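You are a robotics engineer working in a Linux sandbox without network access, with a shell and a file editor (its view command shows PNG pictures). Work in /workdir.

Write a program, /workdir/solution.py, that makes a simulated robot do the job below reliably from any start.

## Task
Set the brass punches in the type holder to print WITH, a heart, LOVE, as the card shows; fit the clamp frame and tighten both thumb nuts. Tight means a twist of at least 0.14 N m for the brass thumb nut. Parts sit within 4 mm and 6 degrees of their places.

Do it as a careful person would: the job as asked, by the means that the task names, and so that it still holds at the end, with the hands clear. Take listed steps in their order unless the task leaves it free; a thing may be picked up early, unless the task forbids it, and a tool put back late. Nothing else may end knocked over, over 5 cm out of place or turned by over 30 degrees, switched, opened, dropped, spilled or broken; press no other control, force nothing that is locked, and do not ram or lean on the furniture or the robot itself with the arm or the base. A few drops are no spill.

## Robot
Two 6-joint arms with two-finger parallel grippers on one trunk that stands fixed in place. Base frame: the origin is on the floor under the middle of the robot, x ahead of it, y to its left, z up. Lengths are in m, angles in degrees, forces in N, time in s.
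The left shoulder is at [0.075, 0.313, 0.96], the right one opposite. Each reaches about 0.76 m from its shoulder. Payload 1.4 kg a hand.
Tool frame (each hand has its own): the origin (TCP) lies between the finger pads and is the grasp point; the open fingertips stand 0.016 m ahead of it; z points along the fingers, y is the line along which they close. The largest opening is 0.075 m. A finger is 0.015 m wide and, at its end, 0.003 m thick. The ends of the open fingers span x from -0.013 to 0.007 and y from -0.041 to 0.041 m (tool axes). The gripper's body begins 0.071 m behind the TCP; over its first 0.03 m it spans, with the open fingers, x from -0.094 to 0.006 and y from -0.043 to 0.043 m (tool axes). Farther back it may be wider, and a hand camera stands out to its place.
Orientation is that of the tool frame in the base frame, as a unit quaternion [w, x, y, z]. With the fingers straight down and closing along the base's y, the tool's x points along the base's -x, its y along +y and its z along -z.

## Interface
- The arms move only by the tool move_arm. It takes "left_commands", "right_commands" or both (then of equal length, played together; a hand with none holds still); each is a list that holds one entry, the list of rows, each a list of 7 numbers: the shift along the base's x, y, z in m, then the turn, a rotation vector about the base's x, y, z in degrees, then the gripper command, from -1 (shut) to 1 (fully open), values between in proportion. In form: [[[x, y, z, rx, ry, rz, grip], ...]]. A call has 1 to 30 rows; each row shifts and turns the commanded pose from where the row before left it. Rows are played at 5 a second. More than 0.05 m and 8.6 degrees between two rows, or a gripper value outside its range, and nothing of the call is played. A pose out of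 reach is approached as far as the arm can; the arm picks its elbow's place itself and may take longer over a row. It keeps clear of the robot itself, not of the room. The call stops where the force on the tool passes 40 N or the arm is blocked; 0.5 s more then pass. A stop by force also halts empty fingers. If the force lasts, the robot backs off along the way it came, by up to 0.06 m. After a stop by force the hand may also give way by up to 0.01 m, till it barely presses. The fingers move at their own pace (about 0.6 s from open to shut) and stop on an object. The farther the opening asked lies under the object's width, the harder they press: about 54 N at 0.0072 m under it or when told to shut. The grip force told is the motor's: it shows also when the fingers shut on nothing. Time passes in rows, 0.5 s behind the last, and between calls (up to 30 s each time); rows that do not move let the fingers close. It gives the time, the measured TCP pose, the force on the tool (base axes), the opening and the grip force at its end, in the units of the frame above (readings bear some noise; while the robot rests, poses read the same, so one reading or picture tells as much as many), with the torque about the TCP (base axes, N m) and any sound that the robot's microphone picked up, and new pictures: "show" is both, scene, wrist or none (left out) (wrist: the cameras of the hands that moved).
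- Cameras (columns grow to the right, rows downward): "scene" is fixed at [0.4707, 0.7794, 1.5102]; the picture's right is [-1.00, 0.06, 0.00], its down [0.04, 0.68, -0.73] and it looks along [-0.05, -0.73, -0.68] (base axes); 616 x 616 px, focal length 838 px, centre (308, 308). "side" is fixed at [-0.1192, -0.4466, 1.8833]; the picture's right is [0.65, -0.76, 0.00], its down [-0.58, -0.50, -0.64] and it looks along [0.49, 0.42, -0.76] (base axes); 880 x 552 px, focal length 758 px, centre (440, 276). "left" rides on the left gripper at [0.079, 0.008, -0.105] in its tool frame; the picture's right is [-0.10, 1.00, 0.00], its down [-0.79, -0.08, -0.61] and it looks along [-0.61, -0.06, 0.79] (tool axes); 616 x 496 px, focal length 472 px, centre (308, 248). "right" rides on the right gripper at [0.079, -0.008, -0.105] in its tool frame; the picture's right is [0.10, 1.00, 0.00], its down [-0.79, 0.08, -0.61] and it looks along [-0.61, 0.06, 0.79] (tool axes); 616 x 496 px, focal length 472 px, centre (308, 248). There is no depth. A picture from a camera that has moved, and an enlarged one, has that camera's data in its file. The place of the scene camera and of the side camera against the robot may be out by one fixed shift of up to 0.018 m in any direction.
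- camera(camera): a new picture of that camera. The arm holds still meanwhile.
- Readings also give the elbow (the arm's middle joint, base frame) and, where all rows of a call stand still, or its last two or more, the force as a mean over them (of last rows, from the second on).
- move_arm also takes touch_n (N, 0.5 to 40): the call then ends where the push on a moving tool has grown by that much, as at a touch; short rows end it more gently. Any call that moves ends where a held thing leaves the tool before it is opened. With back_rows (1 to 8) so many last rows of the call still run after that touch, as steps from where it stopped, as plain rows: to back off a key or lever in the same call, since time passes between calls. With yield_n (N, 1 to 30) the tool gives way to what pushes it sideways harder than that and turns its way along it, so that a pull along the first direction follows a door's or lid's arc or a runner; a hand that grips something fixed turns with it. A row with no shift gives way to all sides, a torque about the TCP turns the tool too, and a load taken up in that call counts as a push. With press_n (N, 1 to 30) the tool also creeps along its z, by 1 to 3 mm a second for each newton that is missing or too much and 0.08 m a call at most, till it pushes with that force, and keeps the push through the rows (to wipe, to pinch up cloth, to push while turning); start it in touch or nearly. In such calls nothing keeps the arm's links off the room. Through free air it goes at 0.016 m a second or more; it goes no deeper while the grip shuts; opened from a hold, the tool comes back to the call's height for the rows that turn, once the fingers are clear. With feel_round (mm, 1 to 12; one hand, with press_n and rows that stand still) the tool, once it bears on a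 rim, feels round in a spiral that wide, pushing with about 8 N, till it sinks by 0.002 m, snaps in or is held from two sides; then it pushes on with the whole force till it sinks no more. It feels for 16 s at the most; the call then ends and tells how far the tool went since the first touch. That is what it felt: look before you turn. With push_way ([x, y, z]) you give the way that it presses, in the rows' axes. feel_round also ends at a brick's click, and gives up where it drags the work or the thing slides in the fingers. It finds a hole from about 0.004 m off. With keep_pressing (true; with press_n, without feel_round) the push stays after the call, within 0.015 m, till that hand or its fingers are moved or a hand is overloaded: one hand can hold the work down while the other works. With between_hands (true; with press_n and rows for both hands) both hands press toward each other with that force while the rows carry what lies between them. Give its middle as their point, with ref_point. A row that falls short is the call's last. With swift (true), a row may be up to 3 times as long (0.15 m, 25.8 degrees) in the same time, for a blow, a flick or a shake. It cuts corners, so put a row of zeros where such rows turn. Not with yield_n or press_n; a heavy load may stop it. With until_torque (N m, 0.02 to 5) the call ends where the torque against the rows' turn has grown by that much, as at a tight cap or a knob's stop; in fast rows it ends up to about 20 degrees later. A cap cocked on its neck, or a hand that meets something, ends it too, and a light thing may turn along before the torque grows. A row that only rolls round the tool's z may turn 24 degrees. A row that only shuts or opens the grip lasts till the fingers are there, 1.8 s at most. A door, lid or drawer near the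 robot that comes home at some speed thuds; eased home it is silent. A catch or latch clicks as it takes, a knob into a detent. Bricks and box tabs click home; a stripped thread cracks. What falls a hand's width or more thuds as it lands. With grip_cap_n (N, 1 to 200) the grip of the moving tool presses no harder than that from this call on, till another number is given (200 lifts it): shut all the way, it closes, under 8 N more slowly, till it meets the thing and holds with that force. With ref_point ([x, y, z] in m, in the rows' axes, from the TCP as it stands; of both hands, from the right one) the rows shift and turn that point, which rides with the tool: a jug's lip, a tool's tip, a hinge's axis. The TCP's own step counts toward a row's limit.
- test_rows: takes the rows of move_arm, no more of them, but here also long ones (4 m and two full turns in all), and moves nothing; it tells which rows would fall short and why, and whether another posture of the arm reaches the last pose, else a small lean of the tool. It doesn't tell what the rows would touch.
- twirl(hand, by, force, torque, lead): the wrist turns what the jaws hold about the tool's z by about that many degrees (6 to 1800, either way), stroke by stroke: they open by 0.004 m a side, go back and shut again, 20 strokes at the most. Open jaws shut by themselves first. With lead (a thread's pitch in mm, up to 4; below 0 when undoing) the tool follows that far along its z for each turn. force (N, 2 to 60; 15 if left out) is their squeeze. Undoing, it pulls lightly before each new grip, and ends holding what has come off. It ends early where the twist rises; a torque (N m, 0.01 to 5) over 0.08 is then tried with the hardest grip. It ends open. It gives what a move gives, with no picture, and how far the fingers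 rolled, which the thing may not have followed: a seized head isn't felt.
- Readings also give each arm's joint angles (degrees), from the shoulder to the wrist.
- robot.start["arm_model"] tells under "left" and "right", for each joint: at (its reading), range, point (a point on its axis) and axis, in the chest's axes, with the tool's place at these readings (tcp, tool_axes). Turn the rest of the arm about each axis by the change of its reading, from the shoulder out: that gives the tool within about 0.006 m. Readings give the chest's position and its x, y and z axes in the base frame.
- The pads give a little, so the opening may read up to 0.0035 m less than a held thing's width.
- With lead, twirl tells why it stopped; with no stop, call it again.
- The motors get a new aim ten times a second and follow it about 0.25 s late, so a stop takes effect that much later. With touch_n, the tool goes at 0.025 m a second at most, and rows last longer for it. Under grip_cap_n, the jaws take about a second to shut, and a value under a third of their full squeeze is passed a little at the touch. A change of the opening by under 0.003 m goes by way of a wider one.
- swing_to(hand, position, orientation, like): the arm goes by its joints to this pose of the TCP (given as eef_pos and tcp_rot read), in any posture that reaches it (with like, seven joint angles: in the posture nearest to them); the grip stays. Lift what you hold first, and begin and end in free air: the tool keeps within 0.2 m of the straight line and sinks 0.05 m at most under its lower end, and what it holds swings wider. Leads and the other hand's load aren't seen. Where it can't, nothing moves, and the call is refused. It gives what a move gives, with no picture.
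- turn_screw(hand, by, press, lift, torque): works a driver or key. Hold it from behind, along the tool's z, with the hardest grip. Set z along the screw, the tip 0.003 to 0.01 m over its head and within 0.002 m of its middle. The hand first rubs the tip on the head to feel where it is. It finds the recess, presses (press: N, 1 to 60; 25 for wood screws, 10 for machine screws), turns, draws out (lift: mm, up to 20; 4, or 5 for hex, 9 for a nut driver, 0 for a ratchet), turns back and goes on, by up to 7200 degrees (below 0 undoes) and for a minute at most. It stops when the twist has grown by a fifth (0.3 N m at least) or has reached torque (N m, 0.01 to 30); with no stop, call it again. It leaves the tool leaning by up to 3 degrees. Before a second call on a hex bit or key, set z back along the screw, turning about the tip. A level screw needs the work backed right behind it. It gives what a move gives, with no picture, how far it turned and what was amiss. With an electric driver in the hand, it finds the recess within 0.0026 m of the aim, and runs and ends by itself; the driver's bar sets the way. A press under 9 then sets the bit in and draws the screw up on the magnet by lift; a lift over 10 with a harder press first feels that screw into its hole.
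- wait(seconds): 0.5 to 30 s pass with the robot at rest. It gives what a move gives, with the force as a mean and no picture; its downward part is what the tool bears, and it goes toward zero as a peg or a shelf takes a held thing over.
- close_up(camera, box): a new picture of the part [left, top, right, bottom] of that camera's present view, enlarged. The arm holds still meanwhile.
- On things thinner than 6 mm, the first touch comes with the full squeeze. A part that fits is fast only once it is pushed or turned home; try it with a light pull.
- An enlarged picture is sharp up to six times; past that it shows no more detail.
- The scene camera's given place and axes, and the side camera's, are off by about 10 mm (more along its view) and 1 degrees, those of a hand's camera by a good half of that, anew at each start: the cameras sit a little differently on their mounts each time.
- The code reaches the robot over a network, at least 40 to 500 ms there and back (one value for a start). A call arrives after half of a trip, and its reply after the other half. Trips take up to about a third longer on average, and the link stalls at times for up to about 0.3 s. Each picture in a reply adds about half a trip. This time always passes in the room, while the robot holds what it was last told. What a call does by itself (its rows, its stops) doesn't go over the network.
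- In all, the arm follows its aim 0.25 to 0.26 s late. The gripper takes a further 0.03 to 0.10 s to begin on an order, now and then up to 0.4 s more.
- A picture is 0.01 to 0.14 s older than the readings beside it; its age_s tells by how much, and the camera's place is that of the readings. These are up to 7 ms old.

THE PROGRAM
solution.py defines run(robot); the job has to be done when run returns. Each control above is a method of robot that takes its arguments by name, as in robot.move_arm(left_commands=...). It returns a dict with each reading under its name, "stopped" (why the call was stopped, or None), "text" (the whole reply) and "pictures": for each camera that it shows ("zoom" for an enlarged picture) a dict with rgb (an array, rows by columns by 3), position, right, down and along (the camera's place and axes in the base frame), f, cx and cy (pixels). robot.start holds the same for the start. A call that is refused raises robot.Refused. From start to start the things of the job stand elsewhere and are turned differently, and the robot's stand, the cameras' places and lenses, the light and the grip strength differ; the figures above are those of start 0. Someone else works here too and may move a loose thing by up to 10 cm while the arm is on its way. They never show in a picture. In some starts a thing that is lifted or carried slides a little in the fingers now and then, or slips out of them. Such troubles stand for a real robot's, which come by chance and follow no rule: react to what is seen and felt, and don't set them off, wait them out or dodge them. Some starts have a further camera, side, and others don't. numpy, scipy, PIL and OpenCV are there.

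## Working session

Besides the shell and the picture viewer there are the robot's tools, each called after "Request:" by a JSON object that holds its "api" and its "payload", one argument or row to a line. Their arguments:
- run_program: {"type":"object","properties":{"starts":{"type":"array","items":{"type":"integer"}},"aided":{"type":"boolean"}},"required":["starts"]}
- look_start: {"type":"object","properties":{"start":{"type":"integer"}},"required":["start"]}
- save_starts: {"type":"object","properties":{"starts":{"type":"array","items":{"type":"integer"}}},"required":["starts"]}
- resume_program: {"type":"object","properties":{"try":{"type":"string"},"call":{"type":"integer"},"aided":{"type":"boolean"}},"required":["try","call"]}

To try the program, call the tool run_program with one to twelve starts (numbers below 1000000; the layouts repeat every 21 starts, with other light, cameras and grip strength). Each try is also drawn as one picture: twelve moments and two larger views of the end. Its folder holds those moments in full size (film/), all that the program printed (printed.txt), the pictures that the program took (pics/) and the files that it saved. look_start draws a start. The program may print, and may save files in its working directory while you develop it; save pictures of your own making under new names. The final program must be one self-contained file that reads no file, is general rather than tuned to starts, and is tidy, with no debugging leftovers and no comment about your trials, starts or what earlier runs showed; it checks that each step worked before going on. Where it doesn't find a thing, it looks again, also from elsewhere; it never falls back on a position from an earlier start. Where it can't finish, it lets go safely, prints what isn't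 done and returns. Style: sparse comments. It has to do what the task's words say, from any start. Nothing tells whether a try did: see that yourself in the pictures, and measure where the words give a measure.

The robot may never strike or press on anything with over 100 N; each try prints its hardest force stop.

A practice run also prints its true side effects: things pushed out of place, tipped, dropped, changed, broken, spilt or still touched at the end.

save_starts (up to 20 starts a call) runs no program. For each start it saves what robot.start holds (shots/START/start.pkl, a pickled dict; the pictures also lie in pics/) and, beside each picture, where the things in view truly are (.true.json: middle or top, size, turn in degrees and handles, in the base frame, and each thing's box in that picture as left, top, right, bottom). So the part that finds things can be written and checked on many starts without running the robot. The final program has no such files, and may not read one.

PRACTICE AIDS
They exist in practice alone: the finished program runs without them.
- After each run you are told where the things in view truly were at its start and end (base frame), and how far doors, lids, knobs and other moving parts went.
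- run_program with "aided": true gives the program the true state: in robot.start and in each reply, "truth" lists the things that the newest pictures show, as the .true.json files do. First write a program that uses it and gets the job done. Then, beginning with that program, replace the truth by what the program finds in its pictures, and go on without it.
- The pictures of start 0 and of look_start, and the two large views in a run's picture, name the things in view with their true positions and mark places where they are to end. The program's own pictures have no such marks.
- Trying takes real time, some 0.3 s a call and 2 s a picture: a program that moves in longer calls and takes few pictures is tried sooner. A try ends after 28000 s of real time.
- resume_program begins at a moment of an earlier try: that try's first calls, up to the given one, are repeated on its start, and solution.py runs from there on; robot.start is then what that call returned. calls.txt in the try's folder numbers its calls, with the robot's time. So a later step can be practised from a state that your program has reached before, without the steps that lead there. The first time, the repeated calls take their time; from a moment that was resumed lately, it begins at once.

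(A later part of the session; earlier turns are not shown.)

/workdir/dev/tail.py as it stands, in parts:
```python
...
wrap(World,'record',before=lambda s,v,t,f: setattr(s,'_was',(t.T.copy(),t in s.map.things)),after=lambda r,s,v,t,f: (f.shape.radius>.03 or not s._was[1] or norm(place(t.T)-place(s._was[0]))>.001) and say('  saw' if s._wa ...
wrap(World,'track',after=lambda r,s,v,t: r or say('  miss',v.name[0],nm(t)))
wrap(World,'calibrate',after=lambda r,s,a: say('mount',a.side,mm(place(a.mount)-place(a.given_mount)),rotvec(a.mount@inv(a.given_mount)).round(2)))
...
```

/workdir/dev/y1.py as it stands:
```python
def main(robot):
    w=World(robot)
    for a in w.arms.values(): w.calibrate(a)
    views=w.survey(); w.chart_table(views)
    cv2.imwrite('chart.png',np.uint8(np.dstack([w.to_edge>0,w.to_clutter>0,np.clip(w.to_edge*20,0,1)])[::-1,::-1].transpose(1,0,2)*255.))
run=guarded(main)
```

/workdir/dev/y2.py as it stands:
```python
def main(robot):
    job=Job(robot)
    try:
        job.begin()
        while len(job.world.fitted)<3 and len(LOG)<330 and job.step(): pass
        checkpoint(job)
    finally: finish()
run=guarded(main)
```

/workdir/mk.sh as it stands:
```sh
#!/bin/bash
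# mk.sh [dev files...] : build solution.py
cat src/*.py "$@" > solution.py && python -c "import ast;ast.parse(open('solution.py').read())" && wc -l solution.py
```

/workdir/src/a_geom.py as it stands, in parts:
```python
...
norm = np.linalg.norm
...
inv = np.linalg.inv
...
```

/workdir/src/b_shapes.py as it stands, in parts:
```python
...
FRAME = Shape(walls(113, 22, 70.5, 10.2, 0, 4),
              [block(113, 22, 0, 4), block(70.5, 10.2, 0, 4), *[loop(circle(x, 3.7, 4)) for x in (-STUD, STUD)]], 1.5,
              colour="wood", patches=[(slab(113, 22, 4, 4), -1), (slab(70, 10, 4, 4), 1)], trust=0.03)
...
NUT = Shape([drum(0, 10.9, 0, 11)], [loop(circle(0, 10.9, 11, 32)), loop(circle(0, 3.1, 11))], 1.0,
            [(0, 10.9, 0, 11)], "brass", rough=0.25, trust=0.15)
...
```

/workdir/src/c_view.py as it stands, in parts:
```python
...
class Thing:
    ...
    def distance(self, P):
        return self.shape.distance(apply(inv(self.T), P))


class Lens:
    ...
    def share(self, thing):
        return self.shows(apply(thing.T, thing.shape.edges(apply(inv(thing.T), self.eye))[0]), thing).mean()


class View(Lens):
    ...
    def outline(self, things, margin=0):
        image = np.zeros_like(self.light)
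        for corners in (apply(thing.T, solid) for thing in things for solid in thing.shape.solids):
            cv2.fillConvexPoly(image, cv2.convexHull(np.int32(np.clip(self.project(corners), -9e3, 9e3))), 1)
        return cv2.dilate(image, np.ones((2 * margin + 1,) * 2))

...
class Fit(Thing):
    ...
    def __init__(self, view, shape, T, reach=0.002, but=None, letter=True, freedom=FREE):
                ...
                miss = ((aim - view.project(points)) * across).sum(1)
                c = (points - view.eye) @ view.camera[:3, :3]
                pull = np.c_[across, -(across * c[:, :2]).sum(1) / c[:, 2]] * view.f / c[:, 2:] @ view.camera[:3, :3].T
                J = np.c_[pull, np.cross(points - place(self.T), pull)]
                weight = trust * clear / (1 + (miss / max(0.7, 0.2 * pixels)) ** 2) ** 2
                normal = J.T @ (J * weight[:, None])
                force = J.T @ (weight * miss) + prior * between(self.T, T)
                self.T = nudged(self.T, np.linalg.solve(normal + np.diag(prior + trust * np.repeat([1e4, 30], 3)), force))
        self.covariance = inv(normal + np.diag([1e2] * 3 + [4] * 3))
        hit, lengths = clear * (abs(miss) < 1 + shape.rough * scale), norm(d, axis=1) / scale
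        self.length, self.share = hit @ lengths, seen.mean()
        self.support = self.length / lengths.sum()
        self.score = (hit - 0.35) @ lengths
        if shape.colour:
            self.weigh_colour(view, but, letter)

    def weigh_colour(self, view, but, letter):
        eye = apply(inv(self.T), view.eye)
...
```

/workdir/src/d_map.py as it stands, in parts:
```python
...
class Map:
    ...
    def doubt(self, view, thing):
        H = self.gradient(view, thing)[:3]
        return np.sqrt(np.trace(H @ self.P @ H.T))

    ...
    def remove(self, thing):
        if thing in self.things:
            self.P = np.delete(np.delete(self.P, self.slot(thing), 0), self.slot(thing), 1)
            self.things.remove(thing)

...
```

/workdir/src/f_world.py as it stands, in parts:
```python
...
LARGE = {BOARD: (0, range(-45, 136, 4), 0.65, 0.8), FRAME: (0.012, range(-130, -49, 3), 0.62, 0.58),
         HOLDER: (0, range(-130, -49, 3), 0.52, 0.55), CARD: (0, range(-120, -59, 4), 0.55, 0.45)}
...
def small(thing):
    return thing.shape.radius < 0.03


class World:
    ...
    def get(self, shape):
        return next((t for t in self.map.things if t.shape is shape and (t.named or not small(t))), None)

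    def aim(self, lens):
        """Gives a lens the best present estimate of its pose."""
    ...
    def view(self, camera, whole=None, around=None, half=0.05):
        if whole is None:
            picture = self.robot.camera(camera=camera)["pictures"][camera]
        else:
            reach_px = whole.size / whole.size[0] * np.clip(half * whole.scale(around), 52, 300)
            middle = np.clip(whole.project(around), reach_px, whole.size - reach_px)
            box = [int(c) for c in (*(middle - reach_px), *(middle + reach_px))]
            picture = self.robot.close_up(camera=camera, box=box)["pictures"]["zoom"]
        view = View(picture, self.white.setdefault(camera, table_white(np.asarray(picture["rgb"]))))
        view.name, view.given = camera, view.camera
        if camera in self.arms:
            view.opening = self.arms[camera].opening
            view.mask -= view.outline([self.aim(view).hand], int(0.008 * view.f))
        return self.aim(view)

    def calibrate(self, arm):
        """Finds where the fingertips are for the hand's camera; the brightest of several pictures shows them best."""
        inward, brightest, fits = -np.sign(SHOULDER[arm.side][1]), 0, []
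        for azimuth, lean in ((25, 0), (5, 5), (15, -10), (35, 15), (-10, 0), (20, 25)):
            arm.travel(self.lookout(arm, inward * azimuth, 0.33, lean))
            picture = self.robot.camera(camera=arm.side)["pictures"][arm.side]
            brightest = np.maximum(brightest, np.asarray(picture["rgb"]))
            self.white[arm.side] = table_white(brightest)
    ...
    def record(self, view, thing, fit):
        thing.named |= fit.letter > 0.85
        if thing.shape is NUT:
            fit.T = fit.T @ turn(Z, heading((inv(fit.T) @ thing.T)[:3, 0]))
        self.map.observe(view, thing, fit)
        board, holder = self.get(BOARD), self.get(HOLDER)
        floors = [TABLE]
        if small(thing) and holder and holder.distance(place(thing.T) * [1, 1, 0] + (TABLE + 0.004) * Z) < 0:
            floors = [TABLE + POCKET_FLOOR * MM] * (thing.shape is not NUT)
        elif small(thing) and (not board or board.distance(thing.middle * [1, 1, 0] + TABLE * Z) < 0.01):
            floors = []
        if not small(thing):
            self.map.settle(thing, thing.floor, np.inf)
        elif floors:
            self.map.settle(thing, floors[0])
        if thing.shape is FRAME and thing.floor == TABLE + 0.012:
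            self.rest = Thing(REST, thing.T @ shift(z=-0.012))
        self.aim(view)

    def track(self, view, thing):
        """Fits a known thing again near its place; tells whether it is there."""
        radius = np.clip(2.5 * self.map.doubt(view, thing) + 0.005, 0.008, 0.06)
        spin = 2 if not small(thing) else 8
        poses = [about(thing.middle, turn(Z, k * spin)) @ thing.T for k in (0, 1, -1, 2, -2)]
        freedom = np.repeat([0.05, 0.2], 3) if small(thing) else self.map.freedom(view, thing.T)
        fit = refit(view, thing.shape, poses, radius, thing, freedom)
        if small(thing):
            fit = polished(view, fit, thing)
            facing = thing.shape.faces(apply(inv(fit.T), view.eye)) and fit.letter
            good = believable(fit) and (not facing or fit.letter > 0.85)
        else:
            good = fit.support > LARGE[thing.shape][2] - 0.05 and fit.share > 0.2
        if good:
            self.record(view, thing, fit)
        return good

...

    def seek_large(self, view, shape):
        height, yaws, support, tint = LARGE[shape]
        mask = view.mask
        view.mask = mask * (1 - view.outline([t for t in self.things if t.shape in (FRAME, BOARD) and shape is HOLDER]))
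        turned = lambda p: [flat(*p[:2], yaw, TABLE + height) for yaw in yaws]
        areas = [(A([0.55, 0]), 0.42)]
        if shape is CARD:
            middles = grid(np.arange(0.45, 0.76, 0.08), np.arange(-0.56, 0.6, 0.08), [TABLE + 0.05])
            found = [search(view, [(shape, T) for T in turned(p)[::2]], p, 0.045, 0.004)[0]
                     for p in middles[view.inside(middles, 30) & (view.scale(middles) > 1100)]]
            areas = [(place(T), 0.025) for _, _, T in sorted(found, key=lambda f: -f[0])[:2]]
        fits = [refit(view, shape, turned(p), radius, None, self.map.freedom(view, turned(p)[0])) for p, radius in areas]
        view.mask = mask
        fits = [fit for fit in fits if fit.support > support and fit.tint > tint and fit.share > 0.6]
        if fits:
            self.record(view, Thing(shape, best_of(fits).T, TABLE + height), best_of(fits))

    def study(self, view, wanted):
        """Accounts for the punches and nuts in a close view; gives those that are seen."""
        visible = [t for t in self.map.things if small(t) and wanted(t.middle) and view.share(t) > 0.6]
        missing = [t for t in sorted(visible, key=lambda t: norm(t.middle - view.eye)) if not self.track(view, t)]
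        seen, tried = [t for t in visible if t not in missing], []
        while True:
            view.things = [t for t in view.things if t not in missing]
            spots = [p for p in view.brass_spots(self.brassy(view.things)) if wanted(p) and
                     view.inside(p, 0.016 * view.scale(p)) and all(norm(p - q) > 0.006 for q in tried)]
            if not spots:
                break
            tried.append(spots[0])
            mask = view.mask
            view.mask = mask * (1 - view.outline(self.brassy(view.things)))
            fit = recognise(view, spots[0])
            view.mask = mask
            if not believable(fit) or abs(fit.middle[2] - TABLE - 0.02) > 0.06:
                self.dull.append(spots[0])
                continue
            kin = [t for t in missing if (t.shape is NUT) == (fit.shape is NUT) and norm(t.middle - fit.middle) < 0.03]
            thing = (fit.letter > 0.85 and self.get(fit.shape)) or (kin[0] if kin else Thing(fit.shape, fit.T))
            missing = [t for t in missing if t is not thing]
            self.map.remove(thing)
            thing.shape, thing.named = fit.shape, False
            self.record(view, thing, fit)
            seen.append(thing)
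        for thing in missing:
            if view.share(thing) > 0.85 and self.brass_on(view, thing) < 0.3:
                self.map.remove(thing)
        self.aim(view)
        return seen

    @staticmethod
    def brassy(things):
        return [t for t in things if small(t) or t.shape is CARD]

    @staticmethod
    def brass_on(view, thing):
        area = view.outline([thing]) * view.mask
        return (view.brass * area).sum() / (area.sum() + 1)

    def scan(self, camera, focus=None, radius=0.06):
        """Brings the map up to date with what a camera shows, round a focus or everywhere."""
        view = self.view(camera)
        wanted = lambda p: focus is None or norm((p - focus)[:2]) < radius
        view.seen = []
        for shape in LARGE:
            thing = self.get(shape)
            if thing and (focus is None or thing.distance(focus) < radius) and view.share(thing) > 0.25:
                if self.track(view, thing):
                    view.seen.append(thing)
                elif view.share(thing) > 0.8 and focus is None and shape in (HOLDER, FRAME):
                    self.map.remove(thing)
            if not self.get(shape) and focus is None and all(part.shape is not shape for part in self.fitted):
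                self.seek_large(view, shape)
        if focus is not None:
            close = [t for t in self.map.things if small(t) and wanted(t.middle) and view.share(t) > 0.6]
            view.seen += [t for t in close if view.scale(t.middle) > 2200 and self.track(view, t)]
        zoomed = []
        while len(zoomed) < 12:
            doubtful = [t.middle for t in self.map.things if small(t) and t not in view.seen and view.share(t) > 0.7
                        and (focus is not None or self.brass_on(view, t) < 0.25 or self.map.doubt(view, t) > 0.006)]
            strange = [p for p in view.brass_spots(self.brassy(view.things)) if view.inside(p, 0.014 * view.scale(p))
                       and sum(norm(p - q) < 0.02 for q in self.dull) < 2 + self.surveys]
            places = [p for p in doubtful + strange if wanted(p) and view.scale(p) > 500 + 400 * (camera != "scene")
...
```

```bash
cd /workdir && cat dev/ov.py
```

```text
"ov.py RUN scale cols idx... : pictures (index = pN of the trace) with the map drawn over them -> v/m.png"
import sys; sys.path[:0]=['/workdir/dev']
from dv import *
SH={v:k for k,v in NAME.items()}
def files(run): return [f for f in sorted(glob.glob('/workdir/runs/%s/pics/*.png'%run),key=lambda f:int(f.split('/')[-1].split('_')[0])) if '/000_' not in f]
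def load(run,k):
    s=pickle.load(open('/workdir/runs/%s/snap.pkl'%run,'rb'))[k]; p=picture(files(run)[k-1]); v=View(p,s['white']); v.rgb=p['rgb']; v.camera=s['camera']; v.name=s['name']
    v.things=[Thing(SH[n],T) for n,T in s['things']]; v.extra=[Thing(SH[n],T) for n,T in s['extra']]
    if s['hand']: v.hand=Thing(gripper(round(s['hand'][1]/MM,1)),s['hand'][0]); v.mask-=v.outline([v.hand],int(.008*v.f))
    return v
def paint(v,things,S=1,col=(255,0,255),img=None,gamma=.7):
    if img is None: img=cv2.resize(np.uint8(255*(v.rgb/255)**gamma),None,fx=S,fy=S,interpolation=cv2.INTER_CUBIC if S>=1 else cv2.INTER_AREA)
    for t in things:
        if not hasattr(t.shape,'dots'): continue
        P=apply(t.T,t.shape.edges(apply(inv(t.T),v.eye))[0])
        if t is not v.hand: P=P[v.shows(P,next((q for q in v.things if q.shape is t.shape and norm(q.middle-t.middle)<.015),t))]
        for u in (v.project(P)+.5)*S-.5:
            if abs(u).max()<1e4: cv2.circle(img,(int(round(u[0])),int(round(u[1]))),int(S>1.4),col,-1)
    return img
def sheet(ims,cols):
    h=max(i.shape[0] for i in ims); w=max(i.shape[1] for i in ims); ims=[np.pad(i,((0,h-i.shape[0]),(0,w-i.shape[1]),(0,0))) for i in ims]; ims+=[0*ims[0]]*(-len(ims)%cols)
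    cv2.imwrite('/workdir/v/m.png',np.vstack([np.hstack(ims[k:k+cols]) for k in range(0,len(ims),cols)])[...,::-1])
if __name__=='__main__':
    run,S,cols=sys.argv[1],float(sys.argv[2]),int(sys.argv[3]); ims=[]
    for k in sys.argv[4:]:
        v=load(run,int(k.rstrip('n'))); im=paint(v,[] if k[-1]=='n' else v.things+[v.hand]*bool(v.hand),S)
        if k[-1]!='n': paint(v,v.extra,S,(0,255,0),im)
        cv2.putText(im,k,(5,22),0,.8,(255,255,0),2); ims.append(im)
    sheet(ims,cols)
```

```bash
cd /workdir && python - <<'E'
s=open('src/c_view.py').read()
s=s.replace('''        self.covariance = inv(normal + np.diag([1e2] * 3 + [4] * 3))
''','')
s=s.replace('''        self.score = (hit - 0.35) @ lengths
''','''        self.score = (hit - 0.35) @ lengths
        sight = self.middle - view.eye
        depth = np.r_[sight * min(0.015, 0.0008 * norm(sight) / shape.radius), 0, 0, 0]
        self.covariance = inv(normal + np.diag([1e2] * 3 + [4] * 3)) + np.outer(depth, depth)
''')
open('src/c_view.py','w').write(s)
s=open('src/f_world.py').read()
s=s.replace('''    def track(self, view, thing):
        """Fits a known thing again near its place; tells whether it is there."""''','''    def track(self, view, thing, least=0.0):
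        """Fits a known thing again near its place; tells whether it is there."""''')
s=s.replace("good = fit.support > LARGE[thing.shape][2] - 0.05 and fit.share > 0.2","good = fit.support > max(least, LARGE[thing.shape][2] - 0.05) and fit.share > 0.2")
a=s.index("        view.seen = []\n"); b=s.index("        if focus is not None:\n            close")
s=s[:a]+'''        large = [t for t in map(self.get, LARGE) if t and view.share(t) > 0.25
                 and (focus is None or t.distance(focus) < radius)]
        view.seen = [t for t in large if self.track(view, t, 0.76)]
        if focus is None:
            self.seek_missing(view)
'''+s[b:]
s=s.replace('''            self.aim(view)
        return view

    def survey''','''            self.aim(view)
        for thing in (t for t in large if t not in view.seen):
            if self.track(view, thing):
                view.seen.append(thing)
            elif view.share(thing) > 0.7 and self.map.doubt(view, thing) < 0.008 and self.colour_on(view, thing) < 0.3:
                self.map.remove(thing)
                self.seek_missing(view)
        return view

    def survey''')
s=s.replace('''    def seek_large(self, view, shape):''','''    def seek_missing(self, view):
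        for shape in LARGE:
            if not self.get(shape) and all(part.shape is not shape for part in self.fitted):
                self.seek_large(view, shape)

    def seek_large(self, view, shape):''')
s=s.replace('''    def brass_on(view, thing):
        area = view.outline([thing]) * view.mask
        return (view.brass * area).sum() / (area.sum() + 1)''','''    def colour_on(view, thing):
        area = view.outline([thing]) * view.mask
        return (getattr(view, thing.shape.colour) * area).sum() / (area.sum() + 1)''').replace("brass_on","colour_on")
open('src/f_world.py','w').write(s)
E
cd v; (python ../dev/replay.py ../runs/014_start0 ../dev/y1.py >a.txt &  python ../dev/replay.py ../runs/013_start3 ../dev/y1.py >b.txt; wait; cat a.txt b.txt;  python ../dev/replay.py ../runs/013_start5 ../dev/y1.py >a.txt &  python ../dev/replay.py ../runs/013_start17 ../dev/y1.py >b.txt; wait; cat a.txt b.txt)
```

```text
Traceback (most recent call last):
  File "sol", line 1643, in run
  File "sol", line 1662, in main
  File "sol", line 1096, in survey
  File "sol", line 1626, in g
  File "sol", line 1057, in scan
  File "sol", line 1627, in g
TypeError: <lambda>() takes 4 positional arguments but 5 were given

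calls 28 pics 18 t 40.5 cpu 16
shift [ 3.4 -1.9  0.7] board(0,0,1|t0 y1) frame(-1,-3,0|t0 y1) holder(2,-5,-0|t0 y1) T(-1,1,-1|t0 y0) E?(-0,1,1|t-0 y-60) I(0,0,0|t0 y-57) O(1,-1,-1|t0 y1) W(-0,-2,-1|t0 y1) heart(1,1,-1|t0 y0) V(-0,1,-1|t0 y1) H(-1,-2,-3|t0 y1) N(-0,1,0|t0 y1) F(1,-0,-1|t1 y1) nut(0,-2,1|t0 y0) nut(0,-4,1|t0 y0) L(-0,2,-1|t0 y0) | misses 0 things 16
Traceback (most recent call last):
  File "sol", line 1643, in run
  File "sol", line 1662, in main
  File "sol", line 1096, in survey
  File "sol", line 1626, in g
  File "sol", line 1057, in scan
  File "sol", line 1627, in g
TypeError: <lambda>() takes 4 positional arguments but 5 were given

calls 25 pics 15 t 37.6 cpu 12
shift [ 5.1  8.4 -0.9] board(1,-1,1|t0 y-1) frame(-0,-2,0|t0 y-1) W(0,1,-1|t0 y-0) H(-0,1,-1|t0 y0) A(2,-3,2|t0 y-1) O(-0,0,-1|t0 y-1) V(-2,7,-6|t0 y-1) N(0,-1,0|t0 y-1) heart(-1,-2,-1|t0 y-1) E(-0,-2,-1|t0 y-0) I(-0,-3,-1|t0 y-1) T(1,-0,-1|t0 y-1) L(-0,1,-1|t0 y-0) nut(-0,-4,1|t0 y0) nut(-1,-4,1|t0 y0) | misses 0 things 15
Traceback (most recent call last):
  File "sol", line 1643, in run
  File "sol", line 1662, in main
  File "sol", line 1096, in survey
  File "sol", line 1626, in g
  File "sol", line 1057, in scan
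  File "sol", line 1627, in g
TypeError: <lambda>() takes 4 positional arguments but 5 were given

calls 25 pics 15 t 34.6 cpu 13
shift [-3.9 -8.   0.9] board(-0,-0,1|t0 y1) frame(-1,-1,0|t0 y1) O(-0,1,-1|t0 y1) E?(-0,-0,1|t-0 y-60) T(-1,0,-1|t0 y1) W(-0,1,-1|t0 y1) L(1,-1,2|t0 y1) nut(-2,-2,0|t0 y0) V(-1,1,-1|t0 y1) nut(-1,-1,1|t0 y0) H(0,1,-1|t0 y0) A(1,-2,3|t0 y1) heart(-1,1,-4|t0 y1) N(-1,0,-1|t0 y1) I(1,0,-1|t0 y1) | misses 0 things 15
Traceback (most recent call last):
  File "sol", line 1643, in run
  File "sol", line 1662, in main
  File "sol", line 1096, in survey
  File "sol", line 1626, in g
  File "sol", line 1057, in scan
  File "sol", line 1627, in g
TypeError: <lambda>() takes 4 positional arguments but 5 were given

calls 26 pics 16 t 40.1 cpu 13
shift [ 4.7 -2.6 -0.1] board(1,-1,1|t0 y-0) frame(-2,-5,0|t0 y-1) holder(0,-9,-0|t0 y-0) V?(-0,-2,0|t0 y-18) heart(-1,-3,-1|t0 y0) H(2,0,-1|t0 y-0) T(1,-0,-1|t0 y-0) O(2,-2,-1|t0 y-1) W(0,1,-1|t0 y-0) A(-1,5,5|t1 y-0) E(0,0,2|t1 y-1) I(-2,-4,-1|t0 y-0) N(-1,4,5|t0 y-0) nut(-2,-8,1|t0 y-0) nut(-3,-11,1|t0 y-0) L(-1,-1,-1|t0 y-0) | misses 0 things 16
```

```bash
cd /workdir && sed -i "s/wrap(World,'track',after=lambda r,s,v,t: r or say('  miss',v.name\[0\],nm(t)))/wrap(World,'track',after=lambda r,s,v,t,least=0: r or least or say('  miss',v.name[0],nm(t)))/" dev/tail.py
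cat > dev/rp4.sh <<'E'
cd /workdir/v; python ../dev/replay.py ../runs/014_start0 ../dev/y1.py >a.txt 2>&1 &  python ../dev/replay.py ../runs/013_start3 ../dev/y1.py >b.txt 2>&1; wait; cat a.txt b.txt;  python ../dev/replay.py ../runs/013_start5 ../dev/y1.py >a.txt 2>&1 &  python ../dev/replay.py ../runs/013_start17 ../dev/y1.py >b.txt 2>&1; wait; cat a.txt b.txt
E
bash dev/rp4.sh
```

```text
calls 55 pics 35 t 78.2 cpu 45
shift [ 6.7 -1.8  0.6] board(1,-0,0|t0 y1) frame(0,-2,0|t0 y1) holder(3,-2,-0|t0 y1) E?(1,1,1|t-0 y-65) I(1,0,0|t0 y-70) O(2,-1,-1|t0 y1) W(0,-1,-1|t0 y1) heart(1,0,-1|t0 y-0) V(1,0,-1|t0 y1) H(-0,-0,-1|t0 y1) N(1,-0,-0|t0 y1) F(1,-0,-0|t1 y1) nut(0,-1,1|t0 y0) nut(0,-3,1|t0 y0) L(1,1,-1|t0 y0) A(-6,0,5|t1 y1) card(7,-6,-0|t0 y1) | misses 3 things 17
calls 60 pics 40 t 92.7 cpu 128
shift [ 3.1  0.9 -0.7] board(-0,-0,0|t0 y-1) frame(-0,-0,0|t0 y-1) W(-0,1,-1|t0 y0) H(-0,1,-1|t0 y1) A(0,0,-0|t0 y-1) O(-0,-0,-1|t0 y-1) V(-0,0,-1|t0 y-0) N(-0,-0,-0|t0 y-1) heart(-1,-1,-1|t0 y-1) E(-0,-1,-1|t0 y-0) I(-1,-1,-1|t0 y-1) T(0,0,-1|t0 y-1) L(-0,1,-1|t0 y-0) F(2,-1,-1|t1 y-1) nut(1,6,0|t0 y0) holder(4,0,-0|t0 y-0) card(8,-1,-0|t0 y-1) nut(-1,-2,0|t0 y0) | misses 19 things 18
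calls 60 pics 40 t 83.2 cpu 120
shift [5.9 1.5 0.2] board(-1,-0,0|t0 y0) E?(-0,-1,1|t-0 y-63) T(-1,0,-1|t0 y1) W(-0,1,-1|t0 y0) L(1,-1,1|t0 y1) nut(-1,-2,0|t0 y0) V(-1,1,-1|t0 y-0) nut(-1,-1,1|t0 y0) H(0,1,-1|t0 y-1) A(1,-2,2|t0 y0) heart(-0,-1,-1|t0 y1) N(-0,-0,-0|t0 y0) I(0,0,-1|t0 y-0) O(0,1,-1|t0 y-1) holder(1,0,-0|t0 y1) card(7,-0,-0|t0 y-0) nut(-1,-0,0|t0 y0) frame(-1,0,-0|t0 y-0) | misses 23 things 19
calls 59 pics 39 t 98.7 cpu 123
shift [10.8 -0.1 -0.3] board(0,-0,0|t0 y-0) frame(-0,-1,0|t0 y-1) holder(2,-2,-0|t0 y-0) V?(-0,-0,0|t0 y-18) heart(-0,-2,-1|t0 y0) H(1,1,-1|t0 y-0) T(-0,1,-1|t0 y-0) O(1,0,-1|t0 y-1) W(-1,1,-1|t0 y-0) I(-1,-3,-1|t0 y-0) N(-0,-0,0|t0 y-0) L(-1,-0,-1|t0 y-0) A(-0,0,0|t1 y-2) E(1,-0,-0|t0 y-1) nut(1,-1,0|t0 y-0) | misses 9 things 15
```

```bash
cd /workdir && grep -E "miss|NEW [lr]" v/trace0.txt | cut -c1-130; echo; grep -E "miss|NEW [lr]|nut" v/trace5.txt | cut -c1-130 | head -40
```

```text
 34 p23     44   NEW l A [633.  260.7 774. ] yaw -88.8 tilt 0.7 d [0. 0. 0.] sup 0.72 tint 0.87 let 0.94 sh 1.00
 37 p25     49   miss l A
 40 p27     52   miss l A
 46 p30     62   miss r T
 49 p32     67   NEW r card [ 653.  -248.8  760. ] yaw -93.2 tilt 0.0 d [ 0.1 -0.  -0.1] sup 0.68 tint 0.86 let 0.00 sh 0.95

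 18 p9      20   NEW s nut [ 505.4 -262.5  760. ] yaw 1.1 tilt 0.1 d [ 2.  -0.4  3.3] sup 0.89 tint 0.95 let 0.00 sh 1.00
 20 p11     20   NEW s nut [457.3 -96.6 760. ] yaw 3.8 tilt 0.0 d [-4.3  2.9 -8.1] sup 0.81 tint 0.93 let 0.00 sh 1.00
 28 p18     35   miss l L
 31 p20     37   miss l L
 31 p20     37   miss l N
 32 p21     37   miss l A
 32 p21     37   miss l I
 33 p22     37   miss l N
 33 p22     37   miss l heart
 34 p23     37   miss l L
 34 p23     37   miss l N
 34 p23     37   miss l heart
 36 p25     37   NEW l F [638.7  82.3 766.5] yaw -91.2 tilt 1.6 d [0. 0. 0.] sup 0.69 tint 0.63 let 0.91 sh 0.81
 38 p26     42   NEW l holder [ 649.7 -120.4  760. ] yaw -103.5 tilt 0.0 d [ 0. -0. -0.] sup 0.68 tint 0.86 let 0.00 sh 0.80
 39 p27     42   miss l N
 39 p27     42   miss l heart
 40 p28     42   miss l N
 40 p28     42   miss l heart
 40 p28     42   miss l F
 43 p30     45   miss l L
 48 p32     53   NEW r card [ 618.4 -313.5  760. ] yaw -75.5 tilt 0.0 d [-2.2  0.2 -3. ] sup 0.91 tint 0.52 let 0.00 sh 0.73
 49 p33     53   NEW r nut [ 508.5 -244.3  760. ] yaw -1.6 tilt 0.0 d [12.3  9.5  5.4] sup 0.79 tint 0.91 let 0.00 sh 1.00
 52 p35     62   miss r heart
 52 p35     62   miss r F
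 52 p35     62   miss r frame
 54 p36     76   NEW r frame [ 531.3 -110.1  772. ] yaw -88.0 tilt 0.0 d [-0.1 -0.1  0.1] sup 0.62 tint 0.67 let 0.00 sh 0.69
 55 p37     76   miss r L
 55 p37     76   miss r W
 55 p37     76   miss r A
 60 p40     83   miss r frame
 60 p40     83 MAP nut [ 516.5 -260.6  760. ] yaw 0.1 tilt 0.1
 60 p40     83 MAP nut [471.  -94.6 760. ] yaw 3.0 tilt 0.0
 60 p40     83 MAP nut [ 517.  -258.7  760. ] yaw -6.7 tilt 0.1
```

```bash
cd /workdir && python - <<'E'
s=open('src/f_world.py').read()
a=s.index("            kin = [t for t in missing"); b=s.index("        self.aim(view)\n        return seen")
s=s[:a]+'''            thing = (fit.letter > 0.85 and self.get(fit.shape)) or self.kin(view, fit, seen)
            missing = [t for t in missing if t is not thing]
            if thing.shape is not fit.shape:
                self.map.remove(thing)
                thing.shape, thing.named = fit.shape, False
            self.record(view, thing, fit)
            seen.append(thing)
        for thing in missing:
            if view.share(thing) > 0.85 and self.gone(view, thing):
                self.map.remove(thing)
'''+s[b:]
s=s.replace('''    @staticmethod
    def brassy(things):''','''    def kin(self, view, fit, seen):
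        """The known thing that a fit most likely stands for, or else a new one."""
        alike = [t for t in self.map.things if t not in seen and small(t) and (t.shape is NUT) == (fit.shape is NUT)
                 and not (t.named and fit.letter > 0.85)
                 and norm(t.middle - fit.middle) < 0.015 + 2 * self.map.doubt(view, t)]
        return min(alike, key=lambda t: norm(t.middle - fit.middle), default=Thing(fit.shape, fit.T))

    def gone(self, view, thing):
        return self.map.doubt(view, thing) < 0.008 and self.colour_on(view, thing) < 0.25

    @staticmethod
    def brassy(things):''')
s=s.replace("elif view.share(thing) > 0.7 and self.map.doubt(view, thing) < 0.008 and self.colour_on(view, thing) < 0.3:","elif view.share(thing) > 0.7 and self.gone(view, thing):")
s=s.replace('''        if thing.shape is FRAME and thing.floor''','''        for twin in [t for t in self.map.things if small(t) and small(thing) and t is not thing]:
            if thing.distance(twin.middle) < 0 and twin.distance(thing.middle) < 0:
                self.map.remove(twin)
        if thing.shape is FRAME and thing.floor''')
s=s.replace("missing = [t for t in sorted(visible, key=lambda t: norm(t.middle - view.eye)) if not self.track(view, t)]\n        seen, tried = [t for t in visible if t not in missing], []",
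"seen = [t for t in sorted(visible, key=lambda t: norm(t.middle - view.eye)) if self.track(view, t)]\n        missing, tried = [t for t in visible if t not in seen], []")
s=s.replace('''        """Fits a known thing again near its place; tells whether it is there."""
''','''        """Fits a known thing again near its place; tells whether it is there."""
        if thing not in self.map.things:
            return False
''')
s=s.replace("return self.map.doubt(view, thing) < 0.008 and self.colour_on","return thing in self.map.things and self.map.doubt(view, thing) < 0.008 and self.colour_on")
open('src/f_world.py','w').write(s)
E
./mk.sh dev/tail.py dev/jobtail.py dev/y2.py
```

```text
1717 solution.py
```

Request:
{"api": "run_program", "payload": {
  "starts": [1],
  "aided": true
}}

```text
start 1: the program ran to its end; ended at 311 s after 212 calls; force stops 0; side effects: none; picture: runs/016_start1/film.png
truly, at the start (base frame, m): type holder middle [0.476, -0.111, 0.775], turned 76.0 degrees; letter w punch middle [0.338, 0.228, 0.772], turned -92.0 degrees; letter i punch middle [0.298, 0.162, 0.772], turned -170.0 degrees; letter t punch middle [0.502, 0.239, 0.772], turned 32.0 degrees; letter h punch middle [0.417, 0.142, 0.782], turned 116.0 degrees; heart punch middle [0.455, 0.272, 0.772], turned 20.0 degrees; letter l punch middle [0.332, 0.171, 0.783], turned 28.0 degrees; letter o punch middle [0.376, 0.036, 0.783], turned 38.0 degrees; letter v punch middle [0.297, 0.022, 0.772], turned 113.0 degrees; letter e punch middle [0.434, 0.219, 0.772], turned 173.0 degrees; clamp frame middle [0.349, -0.13, 0.774], turned -92.0 degrees; brass thumb nut middle [0.574, -0.041, 0.765], turned -87.0 degrees; brass thumb nut middle [0.324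, -0.345, 0.765], turned -121.0 degrees; letter n punch middle [0.418, 0.081, 0.78], turned -90.0 degrees; type board middle [0.418, 0.1, 0.765], turned -90.0 degrees; letter a punch middle [0.48, 0.157, 0.78], turned -90.0 degrees
truly, at the end (base frame, m): type holder middle [0.404, -0.251, 0.775], turned 79.0 degrees; letter w punch middle [0.392, -0.307, 0.782], turned -102.0 degrees; letter i punch middle [0.396, -0.29, 0.782], turned 79.0 degrees; letter t punch middle [0.398, -0.279, 0.782], turned -101.0 degrees; letter h punch middle [0.417, 0.142, 0.782], turned 116.0 degrees; heart punch middle [0.455, 0.272, 0.772], turned 20.0 degrees; letter l punch middle [0.332, 0.171, 0.783], turned 28.0 degrees; letter o punch middle [0.376, 0.036, 0.783], turned 38.0 degrees; letter v punch middle [0.297, 0.022, 0.772], turned 113.0 degrees; letter e punch middle [0.434, 0.219, 0.772], turned 173.0 degrees; clamp frame middle [0.349, -0.13, 0.774], turned -92.0 degrees; brass thumb nut middle [0.574, -0.041, 0.765], turned -87.0 degrees; brass thumb nut middle [0.324, -0.345, 0.765], turned -121.0 degrees; setting card middle [0.49, -0.344, 0.815], turned -90.0 degrees; frame rest middle [0.349, -0.13, 0.766], turned -92.0 degrees; plywood plaque middle [0.615, -0.33, 0.764], turned -102.0 degrees
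calls 212 pics 62 t 310.7 cpu 41
```

```bash
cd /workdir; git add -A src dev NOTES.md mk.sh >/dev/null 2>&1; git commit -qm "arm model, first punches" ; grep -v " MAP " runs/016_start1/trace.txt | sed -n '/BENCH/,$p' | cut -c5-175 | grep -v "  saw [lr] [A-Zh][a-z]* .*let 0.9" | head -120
```

```text
p33     70 BENCH [ 410. -248.  760.] yaw -102.0 tilt 0.0 1.45
p33     70 TAKE holder [ 485.7 -107.6  760. ] yaw -104.3 tilt 0.0 right lean 0 slant 0 w48.0 sp60 k8 c0.21 -> [ 410. -248.  760.] yaw -102.0 tilt 0.0
p34     75   saw r holder [ 485.7 -107.1  760. ] yaw -104.3 tilt 0.0 d [-0.   0.5 -0. ] sup 0.68 tint 0.62 let 0.00 sh 0.78
p34     79     go True n 3 err [ 0.1  0.5 -0.1] 0.3 F [-7. -4.  0.] 
p34     81     go True n 2 err [ 0.4 -0.2 -0.1] 0.4 F [-6. -3.  1.] 
p34     84     push [[0.0, 0.0, 28.0]] F [ -6.  -4. -12.] 
p34     84   took op 48.00
p35     88   saw r frame [ 356.7 -127.   772. ] yaw -92.4 tilt 0.0 d [-0.2 -0.3 -0. ] sup 0.58 tint 0.44 let 0.00 sh 0.27
p35     88   hold True d [ 0.5 -0.3 -0.5] [ 1.  -0.2  0.3] sup 0.71 let 0.00 sh 0.69
p35     91     go True n 2 err [-0.1  0.6 -1.6] 0.3 F [ -0.   0. -11.] 
p35     92     go True n 1 err [1.1 0.5 2. ] 0.4 F [-4. -0. -0.] 
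p35     96     go True n 1 err [-2.  -0.2 -1.2] 0.4 F [ 1. -0. -3.] 
p36     96   saw r holder [ 411.3 -247.   760. ] yaw -101.5 tilt 0.0 d [0.1 0.6 0. ] sup 0.75 tint 0.59 let 0.00 sh 0.80
p36     96 CK 70
p36     96 TAKE W [344.7 231.7 759.8] yaw -92.4 tilt 0.1 left lean 6 slant 0 w21.5 sp34 k89994 c0.13 -> [459. -50. 760.] yaw 120.0 tilt 0.0
p37    104   miss l W
p38    104   miss l W
p38    104   miss l board
p39    106   saw l board [425.2 103.5 760. ] yaw 90.0 tilt 0.0 d [-0.1 -0.   0. ] sup 0.84 tint 0.89 let 0.00 sh 0.46
p41    106   NEW l W [395.6 314.8 760. ] yaw -92.8 tilt 0.1 d [-0.5 -0.3  1. ] sup 0.88 tint 0.63 let 0.96 sh 1.00
p41    106   NOT TAKEN op 33.40
p41    106 CK 78
p41    106 TAKE W [395.6 314.8 760. ] yaw -92.8 tilt 0.1 left lean 6 slant 0 w21.5 sp34 k89994 c0.13 -> [459. -50. 760.] yaw 120.0 tilt 0.0
p42    111     go True n 1 err [ 1.1 -0.2  0.9] 0.4 F [-0. -1.  2.] 
p42    115     go True n 4 err [-0.   0.3 -0.7] 0.2 F [-0. -1. -1.] 
p42    118     push [[0.0, 0.0, 28.0]] F [ 1.  0. -5.] 
p42    118   took op 20.90
p43    126   hold True d [-0.4 -0.1  0.2] [-0.5  0.3 -0.6] sup 0.91 let 0.96 sh 0.85
p43    127     go True n 1 err [ 0.3  0.5 -1.1] 0.3 F [ 3. -5. -0.] 
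p43    129     go True n 1 err [0.7 0.2 3.1] 0.3 F [-4.  5.  1.] 
p43    132     go True n 1 err [ 1.7 -0.6 -5.7] 0.6 F [ 3. -1. -2.] 
p44    132 CK 95
p44    132 TAKE W [459.2 -50.2 760. ] yaw 121.3 tilt 0.1 right lean 0 slant 0 w18.0 sp30 k-1 c0.00 
p45    146     go True n 2 err [-0.3  0.4 -0.5] 0.1 F [-6. -3.  0.] 
p45    152     go True n 5 err [-0.5  0.3 -0.2] 0.1 F [ 4.  2. -1.] 
p45    154     push [[0.0, 0.0, 28.0]] F [ 0.  1. -3.] 
p45    154   took op 17.20
p45    154 SET W
p46    160   saw r holder [ 411. -248.  760.] yaw -101.3 tilt 0.0 d [-0.4 -1.2 -0. ] sup 0.60 tint 0.61 let 0.00 sh 0.46
p46    160   saw r card [ 501.7 -341.9  760. ] yaw -90.4 tilt 0.0 d [-0.8  0.8  0. ] sup 0.59 tint 0.89 let 0.00 sh 0.53
p46    160   hold True d [-1.7 -0.1  1.1] [ 0.3  0.1 -0. ] sup 0.92 let 0.86 sh 0.72
p46    163     go True n 2 err [ 0.1 -0.4 -0.8] 0.3 F [-2.  1. -1.] in holder [54.1  0.2 36. ] [0.  0.  0.3]
p46    165     go True n 1 err [-0.8  0.1  1.8] 0.3 F [ 0. -0.  1.] in holder [54.3 -0.9 19.6] [-0.   0.   0.3]
p47    165   saw r holder [ 411.6 -248.8  760. ] yaw -101.5 tilt 0.0 d [ 0.5 -0.5 -0. ] sup 0.77 tint 0.54 let 0.00 sh 0.42
p47    165   hold True d [ 0.3 -0.  -0.1] [0.  0.5 0.1] sup 0.93 let 0.86 sh 0.72
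p47    170     go True n 5 err [1.  0.4 1. ] 0.1 F [-4.  1.  0.] in holder [55.1  0.9 17.3] [-0.   0.1 -0. ]
p47    172     push [[-0.0, -0.0, -10.5]] F [2. 1. 7.] in holder [56.  -0.5  8.5] [-0.2 -0.1 -0. ]
p47    173     push [[0.0, 0.0, 1.5], [-0.6, -2.9, -0.0]] F [3. 3. 4.] in holder [57.7 -0.5  8.8] [ 0.  -0.  -0.3]
p47    176     go True n 1 err [ 0.4  0.2 -1.9] 0.3 F [ 2. -0. -2.] 
p48    176   saw r holder [ 411.5 -248.4  760. ] yaw -101.6 tilt 0.0 d [-0.1  0.4 -0. ] sup 0.66 tint 0.43 let 0.00 sh 0.80
p48    176   saw r card [ 501.6 -341.5  760. ] yaw -90.3 tilt 0.0 d [0.1 0.4 0. ] sup 0.58 tint 0.89 let 0.00 sh 0.55
p48    176   set W [56.7  0.   8.2] yaw 0.2 tilt 0.6 sup 0.98 let 0.97
p48    176 CK 124
p48    176 TAKE I [305.6 166.6 760. ] yaw 9.6 tilt 0.0 right lean 12 slant 0 w9.0 sp21 k90012 c0.09 -> [ 503. -182.  760.] yaw -120.0 tilt 0.0
p49    186     go True n 4 err [-0.6  0.   0.5] 0.3 F [ 4.  8. -1.] 
p49    190     go True n 3 err [ 0.   0.4 -0.5] 0.6 F [4. 8. 1.] 
p49    192     push [[0.0, 0.0, 28.0]] F [-0. -2. -3.] 
p49    192   took op 8.10
p50    200   hold True d [-0.5 -0.  -1.6] [-0.1 -1.4 -0.2] sup 0.90 let 0.79 sh 0.77
p50    202     go True n 1 err [1.5 0.1 1.9] 0.6 F [-3. -1.  1.] in holder [-83.9  77.8  11.6] [  0.5  -0.3 -18.4]
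p50    203     go True n 1 err [-0.1  0.4 -0.1] 0.2 F [-3. -1.  2.] in holder [-84.   76.1  -0.4] [ -0.   -0.  -18.6]
p50    206     go True n 1 err [ 0.8  1.1 -3.8] 0.2 F [ 0. -1. -2.] 
p51    206 CK 143
p51    206 TAKE I [ 503.4 -181.2  759.9] yaw -120.4 tilt 0.1 right lean 0 slant 0 w18.0 sp30 k-1 c0.00 
p52    214     go True n 2 err [ 0.5  0.  -1.1] 0.5 F [-9. -2. -0.] 
p52    216     go True n 1 err [-0.2 -0.6  0.4] 0.5 F [-5. -1.  1.] 
p52    218     push [[0.0, 0.0, 28.0]] F [ 2.  1. -2.] in holder [-83.3  76.6  23.7] [ -0.3   0.1 -18.2]
p52    218   took op 16.70
p52    218 SET I
p53    222   saw r frame [ 356.6 -127.6  772. ] yaw -92.5 tilt 0.0 d [ 0.1 -0.1 -0. ] sup 0.64 tint 0.39 let 0.00 sh 0.32
p53    222   saw r holder [ 410.9 -248.1  760. ] yaw -101.5 tilt 0.0 d [-0.3  0.5  0. ] sup 0.69 tint 0.42 let 0.00 sh 0.39
p53    222   hold True d [4.1 0.1 0.7] [-0.3 13.2 -0.2] sup 0.58 let 0.88 sh 0.87
p53    225     go True n 2 err [-0.1  0.8 -0.7] 0.4 F [-1.  0. -2.] in holder [36.8 -0.2 36.1] [ 0.  -0.2  0.4]
p53    227     go True n 2 err [-0.4  1.  -0.3] 0.4 F [-1. -1.  1.] in holder [37.  -0.4 17.5] [0.3 0.1 0.1]
p54    227   miss r frame
p54    227   saw r holder [ 411.  -247.4  760. ] yaw -101.5 tilt 0.0 d [0.1 0.7 0. ] sup 0.73 tint 0.37 let 0.00 sh 0.38
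p54    227   hold True d [-5.8  0.   0.2] [ -0.1 -13.8   0. ] sup 0.88 let 0.90 sh 0.73
p54    230     go True n 2 err [-0.   0.1  0.1] 0.3 F [1. 0. 1.] in holder [39.4 -0.1 16.4] [-0.1  0.1 -0.2]
p54    232     push [[-0.0, -0.0, -9.6]] F [ 0. -0.  5.] in holder [39.7 -0.2  8.7] [-0.3 -0.1 -0.2]
p54    233     push [[0.0, 0.0, 1.5], [-0.6, -2.9, 0.0]] F [4. 3. 4.] in holder [40.6 -0.2  8.7] [-0.  -0.2 -0.2]
p54    236     go True n 1 err [-0.2 -0.6 -1.6] 0.2 F [ 1.  0. -2.] 
p55    236   saw r holder [ 411.2 -246.7  760. ] yaw -101.5 tilt 0.0 d [ 0.2  0.7 -0. ] sup 0.69 tint 0.40 let 0.00 sh 0.67
p55    236   set I [40.7  0.3  8.5] yaw -0.1 tilt 0.8 sup 0.92 let 0.96
p55    236 CK 164
p55    236 TAKE T [509.8 243.3 760. ] yaw 31.7 tilt 0.1 left lean 6 slant 0 w14.0 sp26 k269994 c0.11 -> [437. -72. 760.] yaw -60.0 tilt 0.0
p56    249     go True n 3 err [-0.2 -0.4 -0.2] 0.3 F [ 7. -1. -1.] 
p56    251     go True n 2 err [ 0.2  0.  -0.1] 0.3 F [ 7. -2.  2.] 
p56    254     push [[0.0, 0.0, 28.0]] F [ 1.  0. -3.] 
p56    254   took op 13.40
p57    258   hold True d [-1.2 -0.2 -0.6] [-0.2  0.1  0.4] sup 0.89 let 0.92 sh 0.71
p57    261     go True n 3 err [ 0.6 -0.   0.5] 0.0 F [ 1. -0.  1.] 
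p57    263     go True n 1 err [-1.6  0.7  0.7] 0.2 F [-4.  4.  3.] 
p57    266     go False n 1 err [-0.1 -0.8 -6.1] 0.4 F [ 0.  0. -3.] 
p58    266 CK 183
p58    266 TAKE T [434.9 -70.6 760. ] yaw -60.2 tilt 0.1 right lean 0 slant 0 w18.0 sp30 k-1 c0.00 
p59    283     go True n 2 err [-0.2 -0.9 -0.4] 0.4 F [-0. -0.  2.] 
p59    288     go True n 5 err [-0.8 -0.5  0.4] 0.2 F [ 4.  3. -1.] 
p59    291     push [[0.0, 0.0, 28.0]] F [ 0.  0. -3.] 
p59    291   took op 16.90
p59    291 SET T
p60    294   saw r frame [ 356.7 -128.   772. ] yaw -92.5 tilt 0.0 d [-0.1 -0.   0. ] sup 0.62 tint 0.43 let 0.00 sh 0.39
p60    294   saw r holder [ 411.7 -246.6  760. ] yaw -101.6 tilt 0.0 d [ 0.3  0.5 -0. ] sup 0.76 tint 0.34 let 0.00 sh 0.48
p60    294   saw r card [ 501.8 -341.4  760. ] yaw -90.3 tilt 0.0 d [ 0.   0.2 -0. ] sup 0.64 tint 0.90 let 0.00 sh 0.35
p60    294   hold True d [-1.2  0.1  1.7] [-0.4 -0.4 -0.3] sup 0.89 let 0.76 sh 0.78
p60    296     go True n 1 err [0.6 0.4 0.6] 0.3 F [-0. -1.  2.] in holder [24.5  0.6 37.4] [ 0.2  0.2 -0.1]
p60    298     go True n 2 err [ 0.6  0.4 -0.7] 0.2 F [-2. -1. -1.] in holder [25.1  0.6 17.1] [0.2 0.  0.1]
p61    298   miss r frame
p61    298   saw r holder [ 411.9 -248.5  760. ] yaw -101.6 tilt 0.0 d [ 0.3 -1.8  0. ] sup 0.75 tint 0.47 let 0.00 sh 0.36
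p61    298   saw r card [ 501.7 -341.4  760. ] yaw -90.4 tilt 0.0 d [-0.1  0.   0. ] sup 0.57 tint 0.86 let 0.00 sh 0.30
p61    298   hold True d [-0.3  0.1  0.8] [-0.4  0.9 -0.2] sup 0.84 let 0.85 sh 0.70
p61    305     go True n 5 err [-1.1  0.1 -0.5] 0.2 F [-2.  0. -0.] in holder [27.2 -1.1 15.8] [-0.1  0.1  0. ]
p61    306     push [[-0.0, -0.0, -9.0]] F [-0. -1.  1.] in holder [26.9 -1.   8.3] [-0.   0.1  0.1]
p61    308     push [[0.0, 0.0, 1.5], [-0.6, -2.9, 0.0]] F [3. 3. 1.] in holder [28.5 -1.1  8. ] [0.  0.2 0.2]
p61    311     go True n 1 err [ 0.8  0.2 -0.7] 0.0 F [ 0.  0. -2.] 
p62    311   saw r frame [ 356.8 -128.   772. ] yaw -92.6 tilt 0.0 d [ 0.  0. -0.] sup 0.66 tint 0.37 let 0.00 sh 0.28
p62    311   saw r holder [ 411.6 -247.   760. ] yaw -101.7 tilt 0.0 d [-0.2  1.5  0. ] sup 0.71 tint 0.34 let 0.00 sh 0.63
p62    311   saw r card [ 501.7 -341.3  760. ] yaw -90.4 tilt 0.0 d [ 0.   0.1 -0. ] sup 0.63 tint 0.89 let 0.00 sh 0.40
p62    311   set T [29.1  0.3  7.9] yaw 0.7 tilt 4.5 sup 0.64 let 0.46
p62    311 CK 212
p62    311 left dq [ 0.2 -0.1  0.   0.1 -0.2  0.6] sag [0.  0.4 0.1 6.  5.9 0. ] shift [ 0.  -0.2 -0. ] cam [-0.2  -0.09  0.03] foot [ 5.3  3.5 -0.2] [ 0.2 -0.6] link [1.3bash: git: command not found
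```

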